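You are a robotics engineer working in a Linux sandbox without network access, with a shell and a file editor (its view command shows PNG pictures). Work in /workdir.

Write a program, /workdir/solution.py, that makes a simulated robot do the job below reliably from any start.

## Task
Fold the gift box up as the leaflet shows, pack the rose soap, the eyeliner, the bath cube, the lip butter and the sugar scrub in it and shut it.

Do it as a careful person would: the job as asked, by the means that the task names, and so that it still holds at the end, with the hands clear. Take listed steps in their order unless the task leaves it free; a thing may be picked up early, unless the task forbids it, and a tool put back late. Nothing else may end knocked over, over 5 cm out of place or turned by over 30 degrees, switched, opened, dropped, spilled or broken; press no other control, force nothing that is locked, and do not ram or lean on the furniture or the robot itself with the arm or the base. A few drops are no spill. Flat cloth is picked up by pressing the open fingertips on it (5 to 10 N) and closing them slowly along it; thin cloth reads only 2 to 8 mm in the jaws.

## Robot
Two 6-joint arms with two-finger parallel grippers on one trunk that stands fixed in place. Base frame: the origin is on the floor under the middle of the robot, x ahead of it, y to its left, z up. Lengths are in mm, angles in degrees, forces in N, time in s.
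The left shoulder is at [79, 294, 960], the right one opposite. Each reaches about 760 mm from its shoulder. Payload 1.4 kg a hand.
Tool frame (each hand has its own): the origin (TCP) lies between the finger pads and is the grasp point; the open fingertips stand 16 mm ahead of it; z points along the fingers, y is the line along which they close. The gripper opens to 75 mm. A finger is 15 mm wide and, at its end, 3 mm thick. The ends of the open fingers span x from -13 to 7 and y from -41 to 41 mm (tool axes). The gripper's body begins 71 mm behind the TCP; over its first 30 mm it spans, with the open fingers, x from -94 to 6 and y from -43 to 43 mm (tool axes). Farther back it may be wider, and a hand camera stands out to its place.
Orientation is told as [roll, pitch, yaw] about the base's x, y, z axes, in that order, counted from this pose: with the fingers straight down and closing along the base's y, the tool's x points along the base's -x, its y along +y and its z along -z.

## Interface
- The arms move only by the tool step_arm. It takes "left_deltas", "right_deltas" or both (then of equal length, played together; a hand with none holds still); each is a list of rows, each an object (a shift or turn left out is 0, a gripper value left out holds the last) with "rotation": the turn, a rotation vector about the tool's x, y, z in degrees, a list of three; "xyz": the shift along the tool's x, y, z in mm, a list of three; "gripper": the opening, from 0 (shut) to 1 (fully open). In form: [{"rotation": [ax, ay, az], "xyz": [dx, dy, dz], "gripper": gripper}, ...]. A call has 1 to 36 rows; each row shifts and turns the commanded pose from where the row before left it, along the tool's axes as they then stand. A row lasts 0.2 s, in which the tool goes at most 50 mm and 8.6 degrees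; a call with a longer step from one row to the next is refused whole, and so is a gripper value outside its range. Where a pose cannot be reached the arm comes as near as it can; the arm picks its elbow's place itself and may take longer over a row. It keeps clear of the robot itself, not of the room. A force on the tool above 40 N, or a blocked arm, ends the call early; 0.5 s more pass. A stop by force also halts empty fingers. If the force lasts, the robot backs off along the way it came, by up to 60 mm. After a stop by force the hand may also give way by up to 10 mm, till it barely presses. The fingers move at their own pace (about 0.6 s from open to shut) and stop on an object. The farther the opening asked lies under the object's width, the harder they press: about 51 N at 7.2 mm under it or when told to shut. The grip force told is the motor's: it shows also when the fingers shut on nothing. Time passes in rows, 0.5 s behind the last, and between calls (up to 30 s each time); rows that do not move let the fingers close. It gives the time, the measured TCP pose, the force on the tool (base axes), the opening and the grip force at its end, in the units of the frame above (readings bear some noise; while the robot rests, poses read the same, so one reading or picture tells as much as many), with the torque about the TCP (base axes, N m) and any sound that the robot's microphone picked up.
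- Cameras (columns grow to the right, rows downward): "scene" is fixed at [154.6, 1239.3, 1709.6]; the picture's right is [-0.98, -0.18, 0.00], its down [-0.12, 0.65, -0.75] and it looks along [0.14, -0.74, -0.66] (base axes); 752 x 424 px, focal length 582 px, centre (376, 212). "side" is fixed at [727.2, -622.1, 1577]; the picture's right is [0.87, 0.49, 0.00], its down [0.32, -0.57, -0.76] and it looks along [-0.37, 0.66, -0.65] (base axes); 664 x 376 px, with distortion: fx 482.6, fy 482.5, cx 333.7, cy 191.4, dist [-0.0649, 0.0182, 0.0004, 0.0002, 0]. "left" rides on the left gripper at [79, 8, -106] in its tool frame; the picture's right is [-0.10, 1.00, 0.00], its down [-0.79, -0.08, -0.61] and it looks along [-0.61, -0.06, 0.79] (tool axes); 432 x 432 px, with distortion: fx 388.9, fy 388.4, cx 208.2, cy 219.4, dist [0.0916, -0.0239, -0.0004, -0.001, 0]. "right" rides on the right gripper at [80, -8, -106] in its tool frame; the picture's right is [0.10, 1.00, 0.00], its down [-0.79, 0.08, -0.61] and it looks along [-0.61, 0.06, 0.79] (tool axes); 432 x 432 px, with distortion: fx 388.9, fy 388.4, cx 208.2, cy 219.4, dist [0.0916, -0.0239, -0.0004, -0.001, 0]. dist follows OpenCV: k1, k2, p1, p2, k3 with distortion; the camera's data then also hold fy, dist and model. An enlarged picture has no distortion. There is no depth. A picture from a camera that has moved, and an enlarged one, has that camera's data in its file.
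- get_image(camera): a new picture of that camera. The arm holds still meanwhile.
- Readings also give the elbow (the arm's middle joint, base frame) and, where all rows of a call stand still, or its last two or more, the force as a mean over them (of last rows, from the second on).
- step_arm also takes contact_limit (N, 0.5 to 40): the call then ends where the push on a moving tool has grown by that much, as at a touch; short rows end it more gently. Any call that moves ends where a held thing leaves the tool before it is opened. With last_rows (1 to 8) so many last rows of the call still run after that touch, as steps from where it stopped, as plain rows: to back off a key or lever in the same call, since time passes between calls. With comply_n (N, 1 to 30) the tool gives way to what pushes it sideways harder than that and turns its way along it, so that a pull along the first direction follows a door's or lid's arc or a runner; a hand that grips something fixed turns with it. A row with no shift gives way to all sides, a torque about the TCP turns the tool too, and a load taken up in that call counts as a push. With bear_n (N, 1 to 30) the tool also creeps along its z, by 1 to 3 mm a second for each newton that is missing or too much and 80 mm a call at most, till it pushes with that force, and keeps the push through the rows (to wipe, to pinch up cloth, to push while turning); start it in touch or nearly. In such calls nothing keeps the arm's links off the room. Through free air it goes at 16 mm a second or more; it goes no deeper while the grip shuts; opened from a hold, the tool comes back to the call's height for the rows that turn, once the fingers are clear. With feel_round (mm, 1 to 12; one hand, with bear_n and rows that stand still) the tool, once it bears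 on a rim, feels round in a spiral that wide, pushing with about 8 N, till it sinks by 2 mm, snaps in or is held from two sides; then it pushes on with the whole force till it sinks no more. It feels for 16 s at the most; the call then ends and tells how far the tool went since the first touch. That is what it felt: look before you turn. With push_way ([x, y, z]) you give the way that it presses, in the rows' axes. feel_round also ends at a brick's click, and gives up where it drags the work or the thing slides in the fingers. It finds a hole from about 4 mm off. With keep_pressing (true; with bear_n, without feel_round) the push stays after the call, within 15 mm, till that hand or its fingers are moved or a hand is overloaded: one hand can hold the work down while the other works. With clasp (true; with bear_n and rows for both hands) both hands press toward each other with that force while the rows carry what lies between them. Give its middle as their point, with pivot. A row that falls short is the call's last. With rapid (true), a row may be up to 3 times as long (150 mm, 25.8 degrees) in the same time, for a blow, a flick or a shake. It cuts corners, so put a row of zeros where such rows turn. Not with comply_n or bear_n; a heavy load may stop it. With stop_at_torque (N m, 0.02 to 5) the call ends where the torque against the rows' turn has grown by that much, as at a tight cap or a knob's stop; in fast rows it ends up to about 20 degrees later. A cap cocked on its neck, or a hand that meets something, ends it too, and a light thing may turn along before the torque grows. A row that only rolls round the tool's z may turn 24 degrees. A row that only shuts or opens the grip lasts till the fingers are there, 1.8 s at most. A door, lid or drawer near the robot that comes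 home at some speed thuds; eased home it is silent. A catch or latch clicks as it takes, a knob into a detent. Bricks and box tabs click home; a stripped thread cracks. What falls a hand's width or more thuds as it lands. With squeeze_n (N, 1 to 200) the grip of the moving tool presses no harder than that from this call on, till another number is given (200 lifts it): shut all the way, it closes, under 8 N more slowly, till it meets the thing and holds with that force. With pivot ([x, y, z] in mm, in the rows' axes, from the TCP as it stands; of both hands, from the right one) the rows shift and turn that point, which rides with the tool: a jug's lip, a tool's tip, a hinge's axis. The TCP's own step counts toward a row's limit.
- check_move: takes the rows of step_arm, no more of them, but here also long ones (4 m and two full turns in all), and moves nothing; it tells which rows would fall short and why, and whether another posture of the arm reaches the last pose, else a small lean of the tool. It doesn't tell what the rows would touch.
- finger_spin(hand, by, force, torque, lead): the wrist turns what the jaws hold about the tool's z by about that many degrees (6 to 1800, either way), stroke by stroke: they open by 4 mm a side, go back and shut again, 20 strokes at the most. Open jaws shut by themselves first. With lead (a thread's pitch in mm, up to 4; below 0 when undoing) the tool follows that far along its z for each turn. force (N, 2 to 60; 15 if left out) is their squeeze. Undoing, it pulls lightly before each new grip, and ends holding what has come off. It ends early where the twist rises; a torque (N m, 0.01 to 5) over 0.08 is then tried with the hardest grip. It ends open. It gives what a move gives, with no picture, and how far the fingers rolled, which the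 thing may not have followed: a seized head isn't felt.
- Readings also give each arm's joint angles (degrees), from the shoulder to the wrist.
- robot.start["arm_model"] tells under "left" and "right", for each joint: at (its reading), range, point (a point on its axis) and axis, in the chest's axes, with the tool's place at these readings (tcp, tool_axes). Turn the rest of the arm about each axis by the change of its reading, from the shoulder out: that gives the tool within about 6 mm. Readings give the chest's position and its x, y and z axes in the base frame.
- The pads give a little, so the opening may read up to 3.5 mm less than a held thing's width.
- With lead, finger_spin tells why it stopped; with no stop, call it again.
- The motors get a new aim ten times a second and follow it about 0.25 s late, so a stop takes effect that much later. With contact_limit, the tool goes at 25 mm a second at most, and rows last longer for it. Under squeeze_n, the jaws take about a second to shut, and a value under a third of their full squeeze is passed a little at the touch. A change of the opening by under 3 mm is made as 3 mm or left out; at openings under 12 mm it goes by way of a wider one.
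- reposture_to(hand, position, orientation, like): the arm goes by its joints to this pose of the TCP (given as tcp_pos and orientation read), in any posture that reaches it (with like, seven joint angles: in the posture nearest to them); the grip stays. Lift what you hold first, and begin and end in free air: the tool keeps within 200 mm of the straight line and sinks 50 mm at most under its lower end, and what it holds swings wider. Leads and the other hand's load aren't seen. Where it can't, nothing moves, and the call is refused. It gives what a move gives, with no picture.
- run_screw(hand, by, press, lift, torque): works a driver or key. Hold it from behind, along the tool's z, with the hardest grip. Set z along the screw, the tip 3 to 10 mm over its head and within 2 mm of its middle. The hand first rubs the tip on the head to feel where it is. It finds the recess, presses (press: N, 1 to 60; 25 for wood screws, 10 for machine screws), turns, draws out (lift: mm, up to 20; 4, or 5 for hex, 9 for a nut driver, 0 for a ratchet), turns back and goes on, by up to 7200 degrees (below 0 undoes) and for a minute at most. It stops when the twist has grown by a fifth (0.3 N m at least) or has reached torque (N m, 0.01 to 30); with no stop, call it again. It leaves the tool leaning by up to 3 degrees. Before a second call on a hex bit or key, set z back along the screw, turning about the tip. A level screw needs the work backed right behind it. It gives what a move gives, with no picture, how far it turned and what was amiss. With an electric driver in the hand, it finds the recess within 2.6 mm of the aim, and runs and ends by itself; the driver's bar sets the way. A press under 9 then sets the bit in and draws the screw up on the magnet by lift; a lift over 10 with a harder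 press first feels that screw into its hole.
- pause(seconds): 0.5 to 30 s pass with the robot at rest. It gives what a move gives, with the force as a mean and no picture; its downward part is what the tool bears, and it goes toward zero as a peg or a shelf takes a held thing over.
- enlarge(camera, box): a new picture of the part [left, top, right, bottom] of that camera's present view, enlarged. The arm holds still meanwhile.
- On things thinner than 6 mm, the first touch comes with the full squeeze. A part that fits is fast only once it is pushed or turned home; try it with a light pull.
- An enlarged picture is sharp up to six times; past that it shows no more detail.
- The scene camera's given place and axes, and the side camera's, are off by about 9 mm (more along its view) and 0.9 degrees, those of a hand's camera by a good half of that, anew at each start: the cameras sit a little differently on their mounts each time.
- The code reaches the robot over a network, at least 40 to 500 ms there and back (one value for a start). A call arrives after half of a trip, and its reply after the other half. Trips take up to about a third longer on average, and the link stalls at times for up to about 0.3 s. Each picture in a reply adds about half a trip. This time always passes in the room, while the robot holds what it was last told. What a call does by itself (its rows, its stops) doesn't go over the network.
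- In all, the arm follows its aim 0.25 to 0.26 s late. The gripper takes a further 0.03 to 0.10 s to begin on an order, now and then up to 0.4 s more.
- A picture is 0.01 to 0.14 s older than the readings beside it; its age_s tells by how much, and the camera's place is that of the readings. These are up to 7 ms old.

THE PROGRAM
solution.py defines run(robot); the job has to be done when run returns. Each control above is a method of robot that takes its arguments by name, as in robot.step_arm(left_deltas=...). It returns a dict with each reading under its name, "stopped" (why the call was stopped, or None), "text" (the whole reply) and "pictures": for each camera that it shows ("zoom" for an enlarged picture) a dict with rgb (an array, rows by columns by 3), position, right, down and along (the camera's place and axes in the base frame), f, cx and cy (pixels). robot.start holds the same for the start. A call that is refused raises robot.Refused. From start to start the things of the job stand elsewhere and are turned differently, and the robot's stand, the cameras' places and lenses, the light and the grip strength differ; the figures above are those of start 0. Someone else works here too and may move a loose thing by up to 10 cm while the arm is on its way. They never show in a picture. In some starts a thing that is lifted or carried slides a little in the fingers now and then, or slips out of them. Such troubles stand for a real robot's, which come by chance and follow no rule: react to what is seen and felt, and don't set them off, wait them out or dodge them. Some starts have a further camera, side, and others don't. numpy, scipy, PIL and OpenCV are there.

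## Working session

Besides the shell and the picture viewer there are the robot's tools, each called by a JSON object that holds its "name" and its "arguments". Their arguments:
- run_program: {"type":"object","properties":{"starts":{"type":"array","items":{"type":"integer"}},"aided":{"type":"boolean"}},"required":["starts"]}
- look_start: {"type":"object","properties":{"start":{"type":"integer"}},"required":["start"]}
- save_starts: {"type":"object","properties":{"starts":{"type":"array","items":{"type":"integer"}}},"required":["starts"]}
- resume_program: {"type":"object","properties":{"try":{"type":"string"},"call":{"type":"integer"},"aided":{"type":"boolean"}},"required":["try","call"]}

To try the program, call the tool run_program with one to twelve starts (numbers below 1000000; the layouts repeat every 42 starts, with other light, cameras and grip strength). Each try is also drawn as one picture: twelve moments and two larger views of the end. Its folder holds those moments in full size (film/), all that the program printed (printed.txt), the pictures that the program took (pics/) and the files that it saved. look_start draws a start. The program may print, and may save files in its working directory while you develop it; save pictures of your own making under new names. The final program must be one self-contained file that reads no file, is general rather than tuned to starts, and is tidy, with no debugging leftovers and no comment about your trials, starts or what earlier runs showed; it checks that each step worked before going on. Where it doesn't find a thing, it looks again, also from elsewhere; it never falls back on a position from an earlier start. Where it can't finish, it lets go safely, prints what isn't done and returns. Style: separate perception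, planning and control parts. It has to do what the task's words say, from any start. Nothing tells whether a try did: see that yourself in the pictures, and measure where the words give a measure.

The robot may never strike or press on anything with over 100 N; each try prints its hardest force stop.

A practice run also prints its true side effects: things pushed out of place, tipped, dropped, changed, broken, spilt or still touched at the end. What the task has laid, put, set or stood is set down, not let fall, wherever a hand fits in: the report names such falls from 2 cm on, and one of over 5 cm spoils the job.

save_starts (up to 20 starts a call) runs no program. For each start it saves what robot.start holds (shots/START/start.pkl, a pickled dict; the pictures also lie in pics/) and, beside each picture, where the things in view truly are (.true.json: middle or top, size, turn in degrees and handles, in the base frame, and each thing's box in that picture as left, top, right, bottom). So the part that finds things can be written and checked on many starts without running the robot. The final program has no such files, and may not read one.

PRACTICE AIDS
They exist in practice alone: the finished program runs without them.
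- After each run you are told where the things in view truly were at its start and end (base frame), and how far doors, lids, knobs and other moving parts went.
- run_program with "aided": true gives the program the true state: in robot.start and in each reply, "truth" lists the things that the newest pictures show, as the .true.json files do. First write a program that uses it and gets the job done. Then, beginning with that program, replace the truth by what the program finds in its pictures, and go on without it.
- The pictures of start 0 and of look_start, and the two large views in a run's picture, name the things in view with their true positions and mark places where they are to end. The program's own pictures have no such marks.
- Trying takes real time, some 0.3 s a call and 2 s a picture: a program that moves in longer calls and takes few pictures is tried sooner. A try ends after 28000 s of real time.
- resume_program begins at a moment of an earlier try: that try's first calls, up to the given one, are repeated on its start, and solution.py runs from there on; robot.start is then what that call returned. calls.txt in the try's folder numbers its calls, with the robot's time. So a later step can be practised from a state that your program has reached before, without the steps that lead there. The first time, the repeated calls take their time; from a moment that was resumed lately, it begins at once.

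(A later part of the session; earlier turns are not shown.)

{"name": "run_program", "arguments": {"starts": [18,15,35], "aided": true}}

```text
start 18: the program ran to its end; ended at 165 s after 113 calls; force stops 13, the hardest at 50 N; side effects: none; picture: runs/023_start18/film.png
truly, at the start (base frame, mm): gift box middle [385.0, 137.0, 741.0], turned 7.0 degrees; rose soap middle [220.0, -183.0, 750.0], turned 49.0 degrees; gift box inside top [385.0, 138.0, 743.0], turned 7.0 degrees; eyeliner middle [393.0, -234.0, 749.0], turned 74.0 degrees; bath cube middle [443.0, -151.0, 750.0], turned 73.0 degrees; lip butter middle [270.0, -301.0, 749.0], turned -22.0 degrees; sugar scrub middle [377.0, -125.0, 750.0], turned -86.0 degrees; gift box left front ear middle [292.0, 11.0, 741.0], turned to -0.0 degrees (shut 90.0, open 0.0); gift box left side middle [278.0, 123.0, 741.0], turned to -0.0 degrees (shut 90.0, open 0.0); gift box front wall middle [399.0, 24.0, 741.0], turned to -0.0 degrees (shut 90.0, open 0.0); gift box wall top middle [403.0, -5.0, 741.0], turned to -0.0 degrees (shut 90.0, open 0.0); gift box inner wall middle [407.0, -35.0, 741.0], turned to -0.0 degrees (shut 90.0, open 0.0); gift box left back ear middle [264.0, 235.0, 741.0], turned to 0.0 degrees (shut 90.0, open 0.0); gift box right front ear middle [506.0, 39.0, 741.0], turned to -0.0 degrees (shut 90.0, open 0.0); gift box back wall middle [371.0, 249.0, 741.0], turned to -0.0 degrees (shut 90.0, open 0.0); gift box right side middle [492.0, 150.0, 741.0], turned to -0.0 degrees (shut 90.0, open 0.0)
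truly, at the end (base frame, mm): gift box middle [342.0, 132.0, 742.0], turned 4.0 degrees; rose soap middle [220.0, -183.0, 750.0], turned 49.0 degrees; gift box inside top [342.0, 133.0, 743.0], turned 4.0 degrees; eyeliner middle [393.0, -234.0, 749.0], turned 74.0 degrees; bath cube middle [443.0, -151.0, 750.0], turned 73.0 degrees; lip butter middle [270.0, -301.0, 749.0], turned -22.0 degrees; sugar scrub middle [377.0, -125.0, 750.0], turned -86.0 degrees; gift box right side middle [450.0, 140.0, 742.0], turned to 0.1 degrees (shut 90.0, open 0.0); gift box right back ear middle [441.0, 252.0, 742.0], turned to 0.1 degrees (shut 90.0, open 0.0); gift box right front ear middle [458.0, 27.0, 742.0], turned to 0.8 degrees (shut 90.0, open 0.0); gift box back wall middle [333.0, 244.0, 741.0], turned to -0.0 degrees (shut 90.0, open 0.0); gift box front wall middle [350.0, 19.0, 742.0], turned to 0.2 degrees (shut 90.0, open 0.0); gift box wall top middle [353.0, -11.0, 742.0], turned to 0.0 degrees (shut 90.0, open 0.0); gift box inner wall middle [355.0, -41.0, 742.0], turned to 0.0 degrees (shut 90.0, open 0.0); gift box right lid wing middle [422.0, 363.0, 742.0], turned to 0.0 degrees (shut 90.0, open 0.0); gift box left side middle [234.0, 123.0, 742.0], turned to 0.0 degrees (shut 90.0, open 0.0)
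truly, parts that move: gift box left front ear turns from 90 (shut) to 0 (open) degrees: -0 at the start, -0 to 0.8 on the way, 0.7 at the end; gift box left side turns from 90 (shut) to 0 (open) degrees: -0 at the start, -0 to 0.1 on the way, 0 at the end; gift box front wall turns from 90 (shut) to 0 (open) degrees: -0 at the start, -0 to 0.5 on the way, 0.2 at the end; gift box wall top turns from 90 (shut) to 0 (open) degrees: -0 at the start, -0 to -0 on the way, 0 at the end; gift box inner wall turns from 90 (shut) to 0 (open) degrees: -0 at the start, -0 to -0 on the way, 0 at the end; gift box left back ear turns from 90 (shut) to 0 (open) degrees: 0 at the start, 0 to 0.1 on the way, 0.1 at the end; gift box right front ear turns from 90 (shut) to 0 (open) degrees: -0 at the start, -0 to 0.9 on the way, 0.8 at the end; gift box back wall turns from 90 (shut) to 0 (open) degrees: -0 at the start, -0 to -0 on the way, -0 at the end
.9   27.     4. ] F [ 0  3 11] w71.6/72 g0 | 389,134,7 
   #57 t81 l [-94.5  30.1  30. ] F [-1 -5 18] w54.0/55 g0 | 389,135,7 
   #58 t85 l [-107.5   29.    70.3] F [ 2  0 -1] w74.5/75 g0 | 395,138,8 
  look #59 left 0.93 [ 2.1 -6.3 -0.7] 
MARK left side 59 t85 395,138,8 
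  look #61 left 0.99 [ 1.9 -5.8 -0.6] 
stroke right side ang 0 in 14 top 60 lean 0 flip -1 to 80 w0 66.9 w1 57.4
   #66 t92 l [105.1   1.8   2. ] F [-7  0 28] w73.4/75 g0 | 395,138,8 
   #67 t94 l [107.8   2.2   1.6] F [ 1  0 25] w63.0/62 g0 | 395,138,8 
   #68 t97 l [78.7  3.3 30.4] F [ 4  0 14] w53.6/55 g0 | 384,139,7 
   #69 t101 l [103.8  -4.7  74.6] F [-5  1  0] w74.9/75 g0 | 382,140,7 
  look #70 left 0.99 [ 2.4 -6.  -0. ] 
  look #72 left 0.99 [ 2.3 -6.4 -0.1] 
stroke right side ang 0 in 14 top 60 lean 0 flip -1 to 80 w0 66.9 w1 57.4
   #77 t108 l [102.9   3.8  -0.3] F [-7 -1 29] w73.8/75 g0 | 382,140,7 
   #78 t109 l [105.3   0.7   1.1] F [-1  0 27] w62.6/62 g5 | 383,140,7 
   #79 t113 l [74.9  2.7 31.1] F [ 5  0 14] w56.5/55 g0 | 370,140,7 
   #80 t116 l [100.5  -3.4  71. ] F [-5  1  0] w74.9/75 g0 | 370,140,7 
  look #81 left 0.99 [ 2.7 -5.8 -0.7] 
  look #83 left 0.99 [ 2.5 -6.  -0.8] 
stroke right side ang 0 in 14 top 60 lean 0 flip -1 to 80 w0 66.9 w1 57.4
   #88 t123 l [108.2   2.3   3.1] F [-6  0 30] w73.8/75 g0 | 370,140,7 
   #89 t124 l [107.6   2.7   1.3] F [ 1  0 26] w61.9/62 g0 | 371,140,7 
   #90 t128 l [79.   1.1 32.1] F [ 4  1 13] w56.9/55 g0 | 359,141,6 
   #91 t131 l [105.7  -6.5  74.5] F [-5  1  1] w74.5/75 g0 | 360,141,6 
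  look #92 left 0.99 [ 2.2 -6.  -0.1] 
  look #94 left 1.00 [ 1.4 -6.2 -0.2] 
stroke right side ang 0 in 14 top 60 lean 0 flip 1 to 80 w0 66.9 w1 57.4
   #100 t143 l [105.5  -0.    4.6] F [-6  0 26] w73.8/75 g0 | 360,141,6 
   #101 t145 l [108.2   0.5   2. ] F [ 2 -1 26] w61.6/62 g3 | 360,141,6 
   #102 t148 l [83.4 -5.7 29.5] F [ 5  3 16] w54.7/55 g0 | 353,137,5 
   #103 t152 l [100.5  -3.5  73.4] F [-5  3  0] w74.5/75 g0 | 351,136,5 
  look #104 left 1.00 [ 1.2 -4.5  0. ] 
  look #106 left 1.00 [ 1.2 -4.8 -0.1] 
stroke right side ang 0 in 14 top 60 lean 0 flip 1 to 80 w0 66.9 w1 57.4
   #109 t157 l [105.8   1.2   2.6] F [-6 -1 29] w73.8/75 g0 | 351,136,5 
   #110 t158 l [110.4   1.5   1.7] F [ 3 -2 28] w63.0/62 g0 | 351,136,5 
   #111 t162 l [85.6 -6.  27.7] F [ 3  5 21] w53.6/55 g0 | 345,132,5 
   #112 t165 l [102.7  -2.2  68.8] F [-4  3  0] w74.9/75 g0 | 342,132,4 
  look #113 left 1.00 [ 1.7 -4.8  0.2] 
MARK right side 113 t165 342,132,4

start 15: the program ran to its end; ended at 171 s after 105 calls; force stops 18, the hardest at 53 N; side effects: none; picture: runs/023_start15/film.png
truly, at the start (base frame, mm): gift box middle [384.0, 291.0, 741.0], turned 13.0 degrees; rose soap middle [316.0, 18.0, 750.0], turned 108.0 degrees; gift box inside top [384.0, 293.0, 743.0], turned 13.0 degrees; eyeliner middle [429.0, 28.0, 749.0], turned 93.0 degrees; bath cube middle [584.0, -106.0, 750.0], turned -43.0 degrees; lip butter middle [569.0, 66.0, 749.0], turned 31.0 degrees; sugar scrub middle [632.0, -24.0, 750.0], turned -46.0 degrees; gift box left front ear middle [304.0, 157.0, 741.0], turned to -0.0 degrees (shut 90.0, open 0.0); gift box left side middle [278.0, 267.0, 741.0], turned to -0.0 degrees (shut 90.0, open 0.0); gift box front wall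 middle [409.0, 181.0, 741.0], turned to -0.0 degrees (shut 90.0, open 0.0); gift box wall top middle [416.0, 152.0, 741.0], turned to -0.0 degrees (shut 90.0, open 0.0); gift box inner wall middle [423.0, 123.0, 741.0], turned to -0.0 degrees (shut 90.0, open 0.0); gift box right front ear middle [514.0, 206.0, 741.0], turned to -0.0 degrees (shut 90.0, open 0.0); gift box left back ear middle [253.0, 377.0, 741.0], turned to 0.0 degrees (shut 90.0, open 0.0); gift box right side middle [489.0, 316.0, 741.0], turned to -0.0 degrees (shut 90.0, open 0.0); gift box back wall middle [359.0, 402.0, 741.0], turned to -0.0 degrees (shut 90.0, open 0.0)
truly, at the end (base frame, mm): gift box middle [378.0, 281.0, 742.0], turned 12.0 degrees; rose soap middle [316.0, 18.0, 750.0], turned 108.0 degrees; gift box inside top [377.0, 283.0, 743.0], turned 12.0 degrees; eyeliner middle [429.0, 28.0, 749.0], turned 93.0 degrees; bath cube middle [584.0, -106.0, 750.0], turned -43.0 degrees; lip butter middle [569.0, 66.0, 749.0], turned 31.0 degrees; sugar scrub middle [632.0, -24.0, 750.0], turned -46.0 degrees; gift box right side middle [484.0, 304.0, 742.0], turned to 0.1 degrees (shut 90.0, open 0.0); gift box right back ear middle [460.0, 414.0, 742.0], turned to 0.1 degrees (shut 90.0, open 0.0); gift box right front ear middle [507.0, 194.0, 742.0], turned to 0.0 degrees (shut 90.0, open 0.0); gift box back wall middle [354.0, 392.0, 741.0], turned to -0.0 degrees (shut 90.0, open 0.0); gift box front wall middle [401.0, 170.0, 742.0], turned to 0.0 degrees (shut 90.0, open 0.0); gift box wall top middle [408.0, 141.0, 742.0], turned to -0.0 degrees (shut 90.0, open 0.0); gift box inner wall middle [414.0, 112.0, 742.0], turned to -0.0 degrees (shut 90.0, open 0.0); gift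 box left side middle [272.0, 259.0, 742.0], turned to 0.0 degrees (shut 90.0, open 0.0); gift box right lid wing middle [426.0, 521.0, 742.0], turned to 0.0 degrees (shut 90.0, open 0.0)
truly, parts that move: gift box left front ear turns from 90 (shut) to 0 (open) degrees: -0 at the start, -0 to -0 on the way, 0 at the end; gift box left side turns from 90 (shut) to 0 (open) degrees: -0 at the start, -0 to 0.1 on the way, 0 at the end; gift box front wall turns from 90 (shut) to 0 (open) degrees: -0 at the start, -0 to 0.1 on the way, 0 at the end; gift box wall top turns from 90 (shut) to 0 (open) degrees: -0 at the start, -0 to -0 on the way, -0 at the end; gift box inner wall turns from 90 (shut) to 0 (open) degrees: -0 at the start, -0 to -0 on the way, -0 at the end; gift box right front ear turns from 90 (shut) to 0 (open) degrees: -0 at the start, -0 to -0 on the way, 0 at the end; gift box left back ear turns from 90 (shut) to 0 (open) degrees: 0 at the start, 0 to 0.1 on the way, 0.1 at the end; gift box right side turns from 90 (shut) to 0 (open) degrees: -0 at the start, -0 to 0.1 on the way, 0.1 at the end
 in row 3 (left hand): the force on the tool passed its limit at 42 N (the readings []
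   #58 t87 l [-117.6    2.9   11.3] F [ 0  4 20] w61.4/61 g0 | 379,287,13 
  look #59 left 0.67 [-8.3 -0.6 -0.6] 
MARK left side 59 t87 379,287,13 
  look #61 left 1.00 [-10.2   0.5  -0.4] 
stroke right side ang 0 in 14 top 60 lean 0 flip 1 to 80 w0 66.9 w1 57.4
   #64 t98 l [105.3  -0.    2.2] F [-6 -1 30] w74.4/75 g0 | 382,285,13 
   #65 t100 l [112.3   0.5   1.5] F [-2  0 28] w60.5/62 g0 | 382,285,13 
   #66 t103 l [96.5 -2.7 30.7] F [ 0  2 22] w53.0/55 g0 | 382,285,13 
   #67 t107 l [103.4  -0.7  71.6] F [-3  0  0] w75.0/75 g0 | 381,285,12 
  look #68 left 1.00 [-10.2   1.5   0.6] 
  look #70 left 1.00 [-10.    1.6   0.6] 
stroke right side ang 0 in 14 top 60 lean 0 flip 1 to 80 w0 66.9 w1 57.4
   #73 t113 l [104.2   2.7   1. ] F [-6 -1 30] w74.4/75 g0 | 381,285,12 
   #74 t116 l [108.6   1.1   1. ] F [ 4  0 27] w61.7/62 g2 | 382,285,13 
   #75 t119 l [93.2 -1.1 31.3] F [ 2  3 18] w53.6/55 g0 | 382,285,13 
   #76 t123 l [102.7   0.1  69.9] F [-5  0  1] w75.0/75 g0 | 381,284,12 
  look #77 left 1.00 [-10.1   2.4   0.6] 
  look #79 left 1.00 [-10.1   2.5   0.6] 
stroke right side ang 0 in 14 top 60 lean 0 flip 1 to 80 w0 66.9 w1 57.4
   #82 t129 l [104.8   0.8   2.1] F [-4  0 31] w74.4/75 g0 | 381,284,12 
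   #83 t131 l [112.7   1.    2. ] F [-2  1 27] w60.8/62 g0 | 382,285,13 
   #84 t135 l [94.  -2.1 32.3] F [ 6  2 17] w56.4/55 g0 | 382,284,13 
   #85 t138 l [102.7   0.1  70.4] F [-5  0  0] w75.0/75 g0 | 381,283,12 
  look #86 left 1.00 [-10.3   2.    0.6] 
  look #88 left 1.00 [-10.1   1.8   0.6] 
stroke right side ang 0 in 14 top 60 lean 0 flip 1 to 80 w0 66.9 w1 57.4
   #91 t145 l [103.8   1.3   1.5] F [-5  0 31] w74.4/75 g0 | 381,283,12 
   #92 t147 l [110.   -0.5   1.1] F [-2  0 28] w60.8/62 g1 | 382,284,13 
   #93 t150 l [91.6 -2.8 31.2] F [ 4  2 17] w53.3/55 g0 | 381,282,12 
   #94 t154 l [101.1  -1.7  69.1] F [-5  0  1] w74.7/75 g0 | 378,281,12 
  look #95 left 1.00 [-9.7  2.6  0.4] 
  look #97 left 1.00 [-9.5  2.6  0.3] 
stroke right side ang 0 in 14 top 60 lean 0 flip 1 to 80 w0 66.9 w1 57.4
   #101 t161 l [105.4   1.    3.5] F [-5  0 30] w74.1/75 g0 | 378,281,12 
   #102 t163 l [110.4   2.4   1.7] F [-3  0 27] w63.5/62 g0 | 378,281,12 
   #103 t167 l [92.5 -1.6 30.7] F [-3  1 22] w53.3/55 g0 | 379,281,12 
   #104 t170 l [102.6  -0.3  72. ] F [-2  0  0] w74.7/75 g0 | 378,281,12 
  look #105 left 1.00 [-10.2   2.    0.2] 
MARK right side 105 t170 378,281,12

start 35: the program ran to its end; ended at 214 s after 123 calls; force stops 9, the hardest at 57 N; side effects: none; picture: runs/023_start35/film.png
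truly, at the start (base frame, mm): gift box middle [351.0, 242.0, 741.0], turned 7.0 degrees; rose soap middle [218.0, 30.0, 750.0], turned 101.0 degrees; gift box inside top [351.0, 244.0, 743.0], turned 7.0 degrees; eyeliner middle [375.0, -59.0, 749.0], turned -53.0 degrees; bath cube middle [320.0, -161.0, 750.0], turned -150.0 degrees; lip butter middle [229.0, -146.0, 749.0], turned -33.0 degrees; sugar scrub middle [453.0, -48.0, 750.0], turned 69.0 degrees; gift box front wall middle [366.0, 129.0, 741.0], turned to -0.0 degrees (shut 90.0, open 0.0); gift box wall top middle [370.0, 100.0, 741.0], turned to -0.0 degrees (shut 90.0, open 0.0); gift box left side middle [244.0, 228.0, 741.0], turned to -0.0 degrees (shut 90.0, open 0.0); gift box left front ear middle [259.0, 116.0, 741.0], turned to -0.0 degrees (shut 90.0, open 0.0); gift box inner wall middle [374.0, 71.0, 741.0], turned to -0.0 degrees (shut 90.0, open 0.0); gift box right side middle [459.0, 256.0, 741.0], turned to -0.0 degrees (shut 90.0, open 0.0); gift box right front ear middle [473.0, 144.0, 741.0], turned to -0.0 degrees (shut 90.0, open 0.0); gift box back wall middle [337.0, 354.0, 741.0], turned to -0.0 degrees (shut 90.0, open 0.0); gift box left back ear middle [230.0, 340.0, 741.0], turned to 0.0 degrees (shut 90.0, open 0.0)
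truly, at the end (base frame, mm): gift box middle [316.0, 235.0, 742.0], turned 5.0 degrees; rose soap middle [218.0, 30.0, 750.0], turned 101.0 degrees; gift box inside top [316.0, 236.0, 743.0], turned 5.0 degrees; eyeliner middle [375.0, -59.0, 749.0], turned -53.0 degrees; bath cube middle [320.0, -161.0, 750.0], turned -150.0 degrees; lip butter middle [229.0, -146.0, 749.0], turned -33.0 degrees; sugar scrub middle [453.0, -48.0, 750.0], turned 69.0 degrees; gift box right side middle [424.0, 244.0, 742.0], turned to 0.1 degrees (shut 90.0, open 0.0); gift box right front ear middle [433.0, 132.0, 742.0], turned to 0.0 degrees (shut 90.0, open 0.0); gift box right back ear middle [414.0, 356.0, 742.0], turned to 1.1 degrees (shut 90.0, open 0.0); gift box front wall middle [326.0, 122.0, 742.0], turned to 0.0 degrees (shut 90.0, open 0.0); gift box wall top middle [328.0, 92.0, 742.0], turned to -0.0 degrees (shut 90.0, open 0.0); gift box back wall middle [306.0, 348.0, 741.0], turned to -0.0 degrees (shut 90.0, open 0.0); gift box inner wall middle [331.0, 63.0, 742.0], turned to -0.0 degrees (shut 90.0, open 0.0); gift box left side middle [208.0, 225.0, 742.0], turned to 0.1 degrees (shut 90.0, open 0.0); gift box left front ear middle [218.0, 113.0, 742.0], turned to 0.1 degrees (shut 90.0, open 0.0)
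truly, parts that move: gift box front wall turns from 90 (shut) to 0 (open) degrees: -0 at the start, -0.3 to 0.1 on the way, 0 at the end; gift box wall top turns from 90 (shut) to 0 (open) degrees: -0 at the start, -0 to -0 on the way, -0 at the end; gift box left side turns from 90 (shut) to 0 (open) degrees: -0 at the start, -0 to 0.1 on the way, 0.1 at the end; gift box left front ear turns from 90 (shut) to 0 (open) degrees: -0 at the start, -0 to 0.2 on the way, 0.1 at the end; gift box inner wall turns from 90 (shut) to 0 (open) degrees: -0 at the start, -0 to -0 on the way, -0 at the end; gift box right side turns from 90 (shut) to 0 (open) degrees: -0 at the start, -0 to 0.1 on the way, 0.1 at the end; gift box right front ear turns from 90 (shut) to 0 (open) degrees: -0 at the start, -0 to 0.1 on the way, 0 at the end; gift box back wall turns from 90 (shut) to 0 (open) degrees: -0 at the start, -0 to 1.1 on the way, -0 at the end
#62 t112 l [-107.2  -31.7   65.8] F [ 0  0 -1] w75.0/75 g0 | 346,239,7 
  look #63 left 0.97 [-8.9 -3.4 -0.3] 
MARK left side 63 t112 346,239,7 
  look #65 left 1.00 [-9.1 -4.2 -0.3] 
stroke right side ang -0 in 14 top 55 lean 0 flip 1 to 74 w0 66.9 w1 58.7
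   #71 t124 l [103.3 -38.    4.7] F [-5 -1 30] w74.3/75 g0 | 346,239,7 
   #72 t126 l [108.7 -39.7   3.5] F [ 1  0 26] w61.7/62 g5 | 346,239,7 
   #73 t129 l [ 86.3 -50.1  29.2] F [ 4  4 17] w52.9/55 g0 | 341,235,6 
   #74 t133 l [102.7 -31.8  73.9] F [-3  2  0] w75.0/75 g0 | 339,235,6 
  look #75 left 1.00 [-9.3 -4.2  0.4] 
  look #77 left 1.00 [-9.2 -4.6  0.2] 
stroke right side ang -0 in 14 top 60 lean -15 flip 1 to 80 w0 66.9 w1 57.5
   #83 t144 l [103.8   0.9   6.2] F [-5 -3 30] w74.3/75 g0 | 339,235,6 
   #84 t146 l [107.7   1.8   5.2] F [ 2 -1 27] w63.3/62 g4 | 342,235,6 
   #85 t149 l [85.9 -7.3 32.6] F [ 3  5 22] w56.6/55 g0 | 339,233,6 
   #86 t153 l [104.8  11.7  72.2] F [-4  1  0] w74.5/75 g0 | 335,234,6 
  look #87 left 1.00 [-8.7 -3.8  0.2] 
  look #89 left 1.00 [-8.8 -3.5  0.2] 
stroke right side ang -0 in 14 top 60 lean -15 flip 1 to 80 w0 66.9 w1 57.5
   #95 t164 l [103.1   2.7   4.7] F [-4 -3 30] w74.1/75 g0 | 335,234,6 
   #96 t166 l [108.    3.9   4.7] F [ 0  0 28] w62.4/62 g6 | 338,235,6 
   #97 t170 l [86.4 -9.3 31.9] F [ 4  6 22] w54.7/55 g0 | 335,232,6 
   #98 t174 l [103.6  11.9  72.2] F [ 4 -2 -1] w75.0/75 g0 | 331,233,6 
  look #99 left 1.00 [-8.3 -3.7  0.3] 
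  look #101 left 1.00 [-8.3 -3.9  0.3] 
stroke right side ang -0 in 14 top 60 lean -15 flip 1 to 80 w0 66.9 w1 57.5
   #107 t184 l [104.2   2.6   5. ] F [-3 -3 31] w74.3/75 g0 | 331,233,6 
   #108 t186 l [108.3   4.3   4.1] F [ 3 -2 30] w63.0/62 g4 | 335,234,6 
  STOP 109 stopped in row 10 (left hand): the force on the tool passed its limit at 40 N (the reading []
   #109 t189 l [95.   1.5 28.5] F [-1  1  2] w58.1/58 g0 | 334,237,6 T1 
   #110 t193 l [101.7   5.8  63. ] F [-3  0  1] w74.8/75 g0 | 321,237,5 
  look #111 left 1.00 [-9.  -4.7  0.4] 
  look #113 left 1.00 [-9.1 -4.7  0.3] 
stroke right side ang -0 in 14 top 60 lean -15 flip 1 to 80 w0 66.9 w1 57.5
   #119 t204 l [105.3 -29.9   6.4] F [-5 -3 30] w74.1/75 g0 | 321,237,5 
   #120 t206 l [107.3 -28.3   5.1] F [ 1 -1 28] w63.7/62 g5 | 325,237,6 
   #121 t210 l [ 82.2 -37.5  32.8] F [ 5  6 19] w56.7/55 g0 | 319,233,5 
   #122 t213 l [106.8 -22.7  72.7] F [-2  2  0] w74.6/75 g0 | 316,235,5 
  look #123 left 1.00 [-9.  -3.9  0.1] 
MARK right side 123 t213 316,235,5
```

```bash
cd /workdir && head -48 runs/023_start18/printed.txt | cut -c1-170; head -30 runs/023_start35/printed.txt | cut -c1-170
```

```text
  look #0 scene 1.00 [-1.6 -5.1 -0.1] 
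  look #2 left 1.00 [-4.1 -4.  -0.3] 
  look #4 left 1.00 [-1.1 -6.1 -0. ] 
  look #6 left 0.97 [ 2.4 -5.1  0.1] 
  look #8 left 0.98 [ 2.6 -5.1  0.1] 
  look #10 left 1.00 [ 2.5 -5.   0. ] 
MARK calibrated 10 t20 385,137,7 
  look #12 left 0.99 [ 3.  -5.1  0.1] 
stroke left side ang -0 in 14 top 55 lean -15 flip 1 to 74 w0 66.9 w1 58.7
  STOP 15 stopped in row 4 (left hand): the force on the tool passed its limit at 50 N (the readings []
   #15 t27 l [-105.8   28.     6.4] F [0 3 3] w74.9/75 g0 | 385,137,7 
  STOP 16 stopped in row 3 (left hand): the force on the tool passed its limit at 50 N (the readings []
   #16 t28 l [-109.7   30.3    5.3] F [1 1 6] w70.9/71 g0 | 385,137,7 
  STOP 17 stopped in row 3 (left hand): the force on the tool passed its limit at 45 N (the readings []
   #17 t29 l [-109.8   31.6    6.1] F [0 1 6] w64.4/64 g0 | 385,135,7 
  STOP 18 stopped in row 2 (left hand): the force on the tool passed its limit at 48 N (the readings []
   #18 t30 l [-108.9   30.9    9. ] F [0 2 4] w58.3/58 g0 | 384,135,7 
  look #19 left 0.66 [ 3.4 -3.2 -0. ] 
  look #21 left 0.99 [ 1.8 -5.2  0.1] 
stroke left side ang -0 in 14 top 55 lean -15 flip 1 to 74 w0 66.9 w1 58.7
  STOP 24 stopped in row 4 (left hand): the force on the tool passed its limit at 49 N (the readings []
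   #24 t36 l [-107.2   28.5    5.9] F [1 1 2] w74.5/74 g0 | 387,134,7 
   #25 t38 l [-116.5   34.3    2.1] F [-3  6 36] w63.4/62 g5 | 385,133,7 
   #26 t41 l [-94.4  37.   33.2] F [-5 -5 17] w56.5/55 g0 | 386,135,7 
   #27 t45 l [-105.1   30.1   74.7] F [ 2 -2 -1] w74.9/75 g0 | 391,137,8 
  look #28 left 0.96 [ 3.  -5.2 -0.6] 
  look #30 left 0.97 [ 3.1 -5.1 -0.6] 
stroke left side ang 0 in 14 top 50 lean -15 flip 1 to 68 w0 66.9 w1 59.9
  STOP 34 stopped in row 4 (left hand): the force on the tool passed its limit at 48 N (the readings []
   #34 t51 l [-105.8   27.4    6.4] F [1 3 3] w74.9/75 g0 | 391,137,8 
  STOP 35 stopped in row 5 (left hand): the force on the tool passed its limit at 47 N (the readings []
   #35 t53 l [-114.4   28.3    4.2] F [ 0 -1  2] w62.3/62 g0 | 388,134,7 
   #36 t56 l [-98.7  36.1  30.6] F [-2 -7 16] w55.4/56 g0 | 389,138,7 
   #37 t59 l [-108.8   33.3   69.6] F [ 2 -1  0] w74.9/75 g0 | 390,140,7 
  look #38 left 0.97 [ 2.8 -5.2 -0.1] 
  look #40 left 0.99 [ 3.1 -4.8 -0. ] 
stroke left side ang 0 in 14 top 50 lean -15 flip 1 to 68 w0 66.9 w1 59.9
  STOP 46 stopped in row 5 (left hand): the force on the tool passed its limit at 47 N (the readings []
   #46 t67 l [-110.2   27.7    4.3] F [ 1  5 13] w74.9/75 g0 | 390,140,7 
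  STOP 47 stopped in row 4 (left hand): the force on the tool passed its limit at 47 N (the readings []
   #47 t69 l [-116.6   23.7    4.7] F [0 0 7] w67.7/68 g0 | 387,138,7 
  STOP 48 stopped in row 4 (left hand): the force on the tool passed its limit at 43 N (the readings []
   #48 t70 l [-118.2   22.8    7.1] F [-2  0  6] w61.2/61 g0 | 387,136,7 
  STOP 49 stopped in row 2 (left hand): the force on the tool passed its limit at 46 N (the readings []
   #49 t71 l [-124.3   19.5   12.1] F [-1  2  9] w61.2/61 g0 | 386,134,7 
  look #50 left 0.77 [3.7 0.8 0.2] 
  look #52 left 0.96 [ 2.2 -5.5 -0.1] 
stroke left side ang 0 in 14 top 50 lean -15 flip 1 to 68 w0 66.9 w1 59.9
  look #0 scene 1.00 [-9.5 -3.4  0.5] 
  look #2 left 0.99 [-5.6 -1.5  0.6] 
  look #4 left 0.91 [-6.7 -6.3  0.5] 
  look #6 left 0.98 [-8.2 -5.4  0.4] 
  look #8 left 1.00 [-8.9 -5.2  0.4] 
  look #10 left 1.00 [-9.  -5.   0.4] 
MARK calibrated 10 t24 351,242,7 
  look #12 left 1.00 [-8.7 -4.8  0.4] 
stroke left side ang 0 in 14 top 55 lean 0 flip -1 to 74 w0 66.9 w1 58.7
  STOP 17 stopped in row 5 (left hand): the force on the tool passed its limit at 42 N (the readings ["left hand out of reach, approached as far as the arm can: row 5 (ro
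   #17 t39 l [-105.5   -0.9    5.4] F [ 3 -2  0] w74.8/75 g0 | 351,242,7 
  STOP 18 None ["left hand out of reach, approached as far as the arm can: row 2 (row 2: the arm would meet the robot's body; short by 18.0 mm and 5.0 degrees)"]
   #18 t40 l [-115.5   -0.     2.8] F [ 5 -1 20] w71.7/72 g0 | 351,242,7 
  STOP 19 stopped in row 3 (left hand): the force on the tool passed its limit at 48 N (the readings []
   #19 t42 l [-110.5    3.7    5. ] F [-2 -2 17] w65.7/66 g0 | 351,242,7 
   #20 t46 l [-110.4    1.7   66.5] F [ 1 -2  1] w74.5/75 g0 | 350,242,7 
  look #21 left 1.00 [-8.4 -3.7  0.4] 
  look #23 left 1.00 [-8.5 -4.2  0.3] 
stroke left side ang -0 in 14 top 50 lean 0 flip -1 to 68 w0 66.9 w1 59.9
  STOP 27 None ["left hand out of reach, approached as far as the arm can: row 5 (row 5: the arm would meet the robot's body; short by 10.0 mm and 3.0 degrees)"]
   #27 t55 l [-111.7  -33.4    0.8] F [ 8  2 35] w73.6/74 g0 | 350,242,7 
  STOP 28 None ["left hand out of reach, approached as far as the arm can: row 1 (row 1: the arm would meet the robot's body; short by 14.0 mm and 4.0 degrees)"]
   #28 t56 l [-111.4  -33.3    0.8] F [ 7 -1 36] w73.6/74 g0 | 350,242,7 
  STOP 29 stopped in row 2 (left hand): the force on the tool passed its limit at 43 N (the readings ["left hand out of reach, approached as far as the arm can: row 1 (ro
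   #29 t57 l [-109.4  -34.4    3.2] F [ 3 -2 19] w69.0/69 g0 | 350,242,7 
  STOP 30 stopped in row 4 (left hand): the force on the tool passed its limit at 42 N (the readings []
   #30 t59 l [-114.8  -28.7   14. ] F [ 2 -4 13] w59.6/60 g0 | 347,242,7 
  look #31 left 0.55 [-8.4 -3.8 -0.3] 
  look #33 left 0.95 [-8.8 -4.4 -0.2] 
stroke left side ang -0 in 14 top 50 lean 0 flip -1 to 68 w0 66.9 w1 59.9
```

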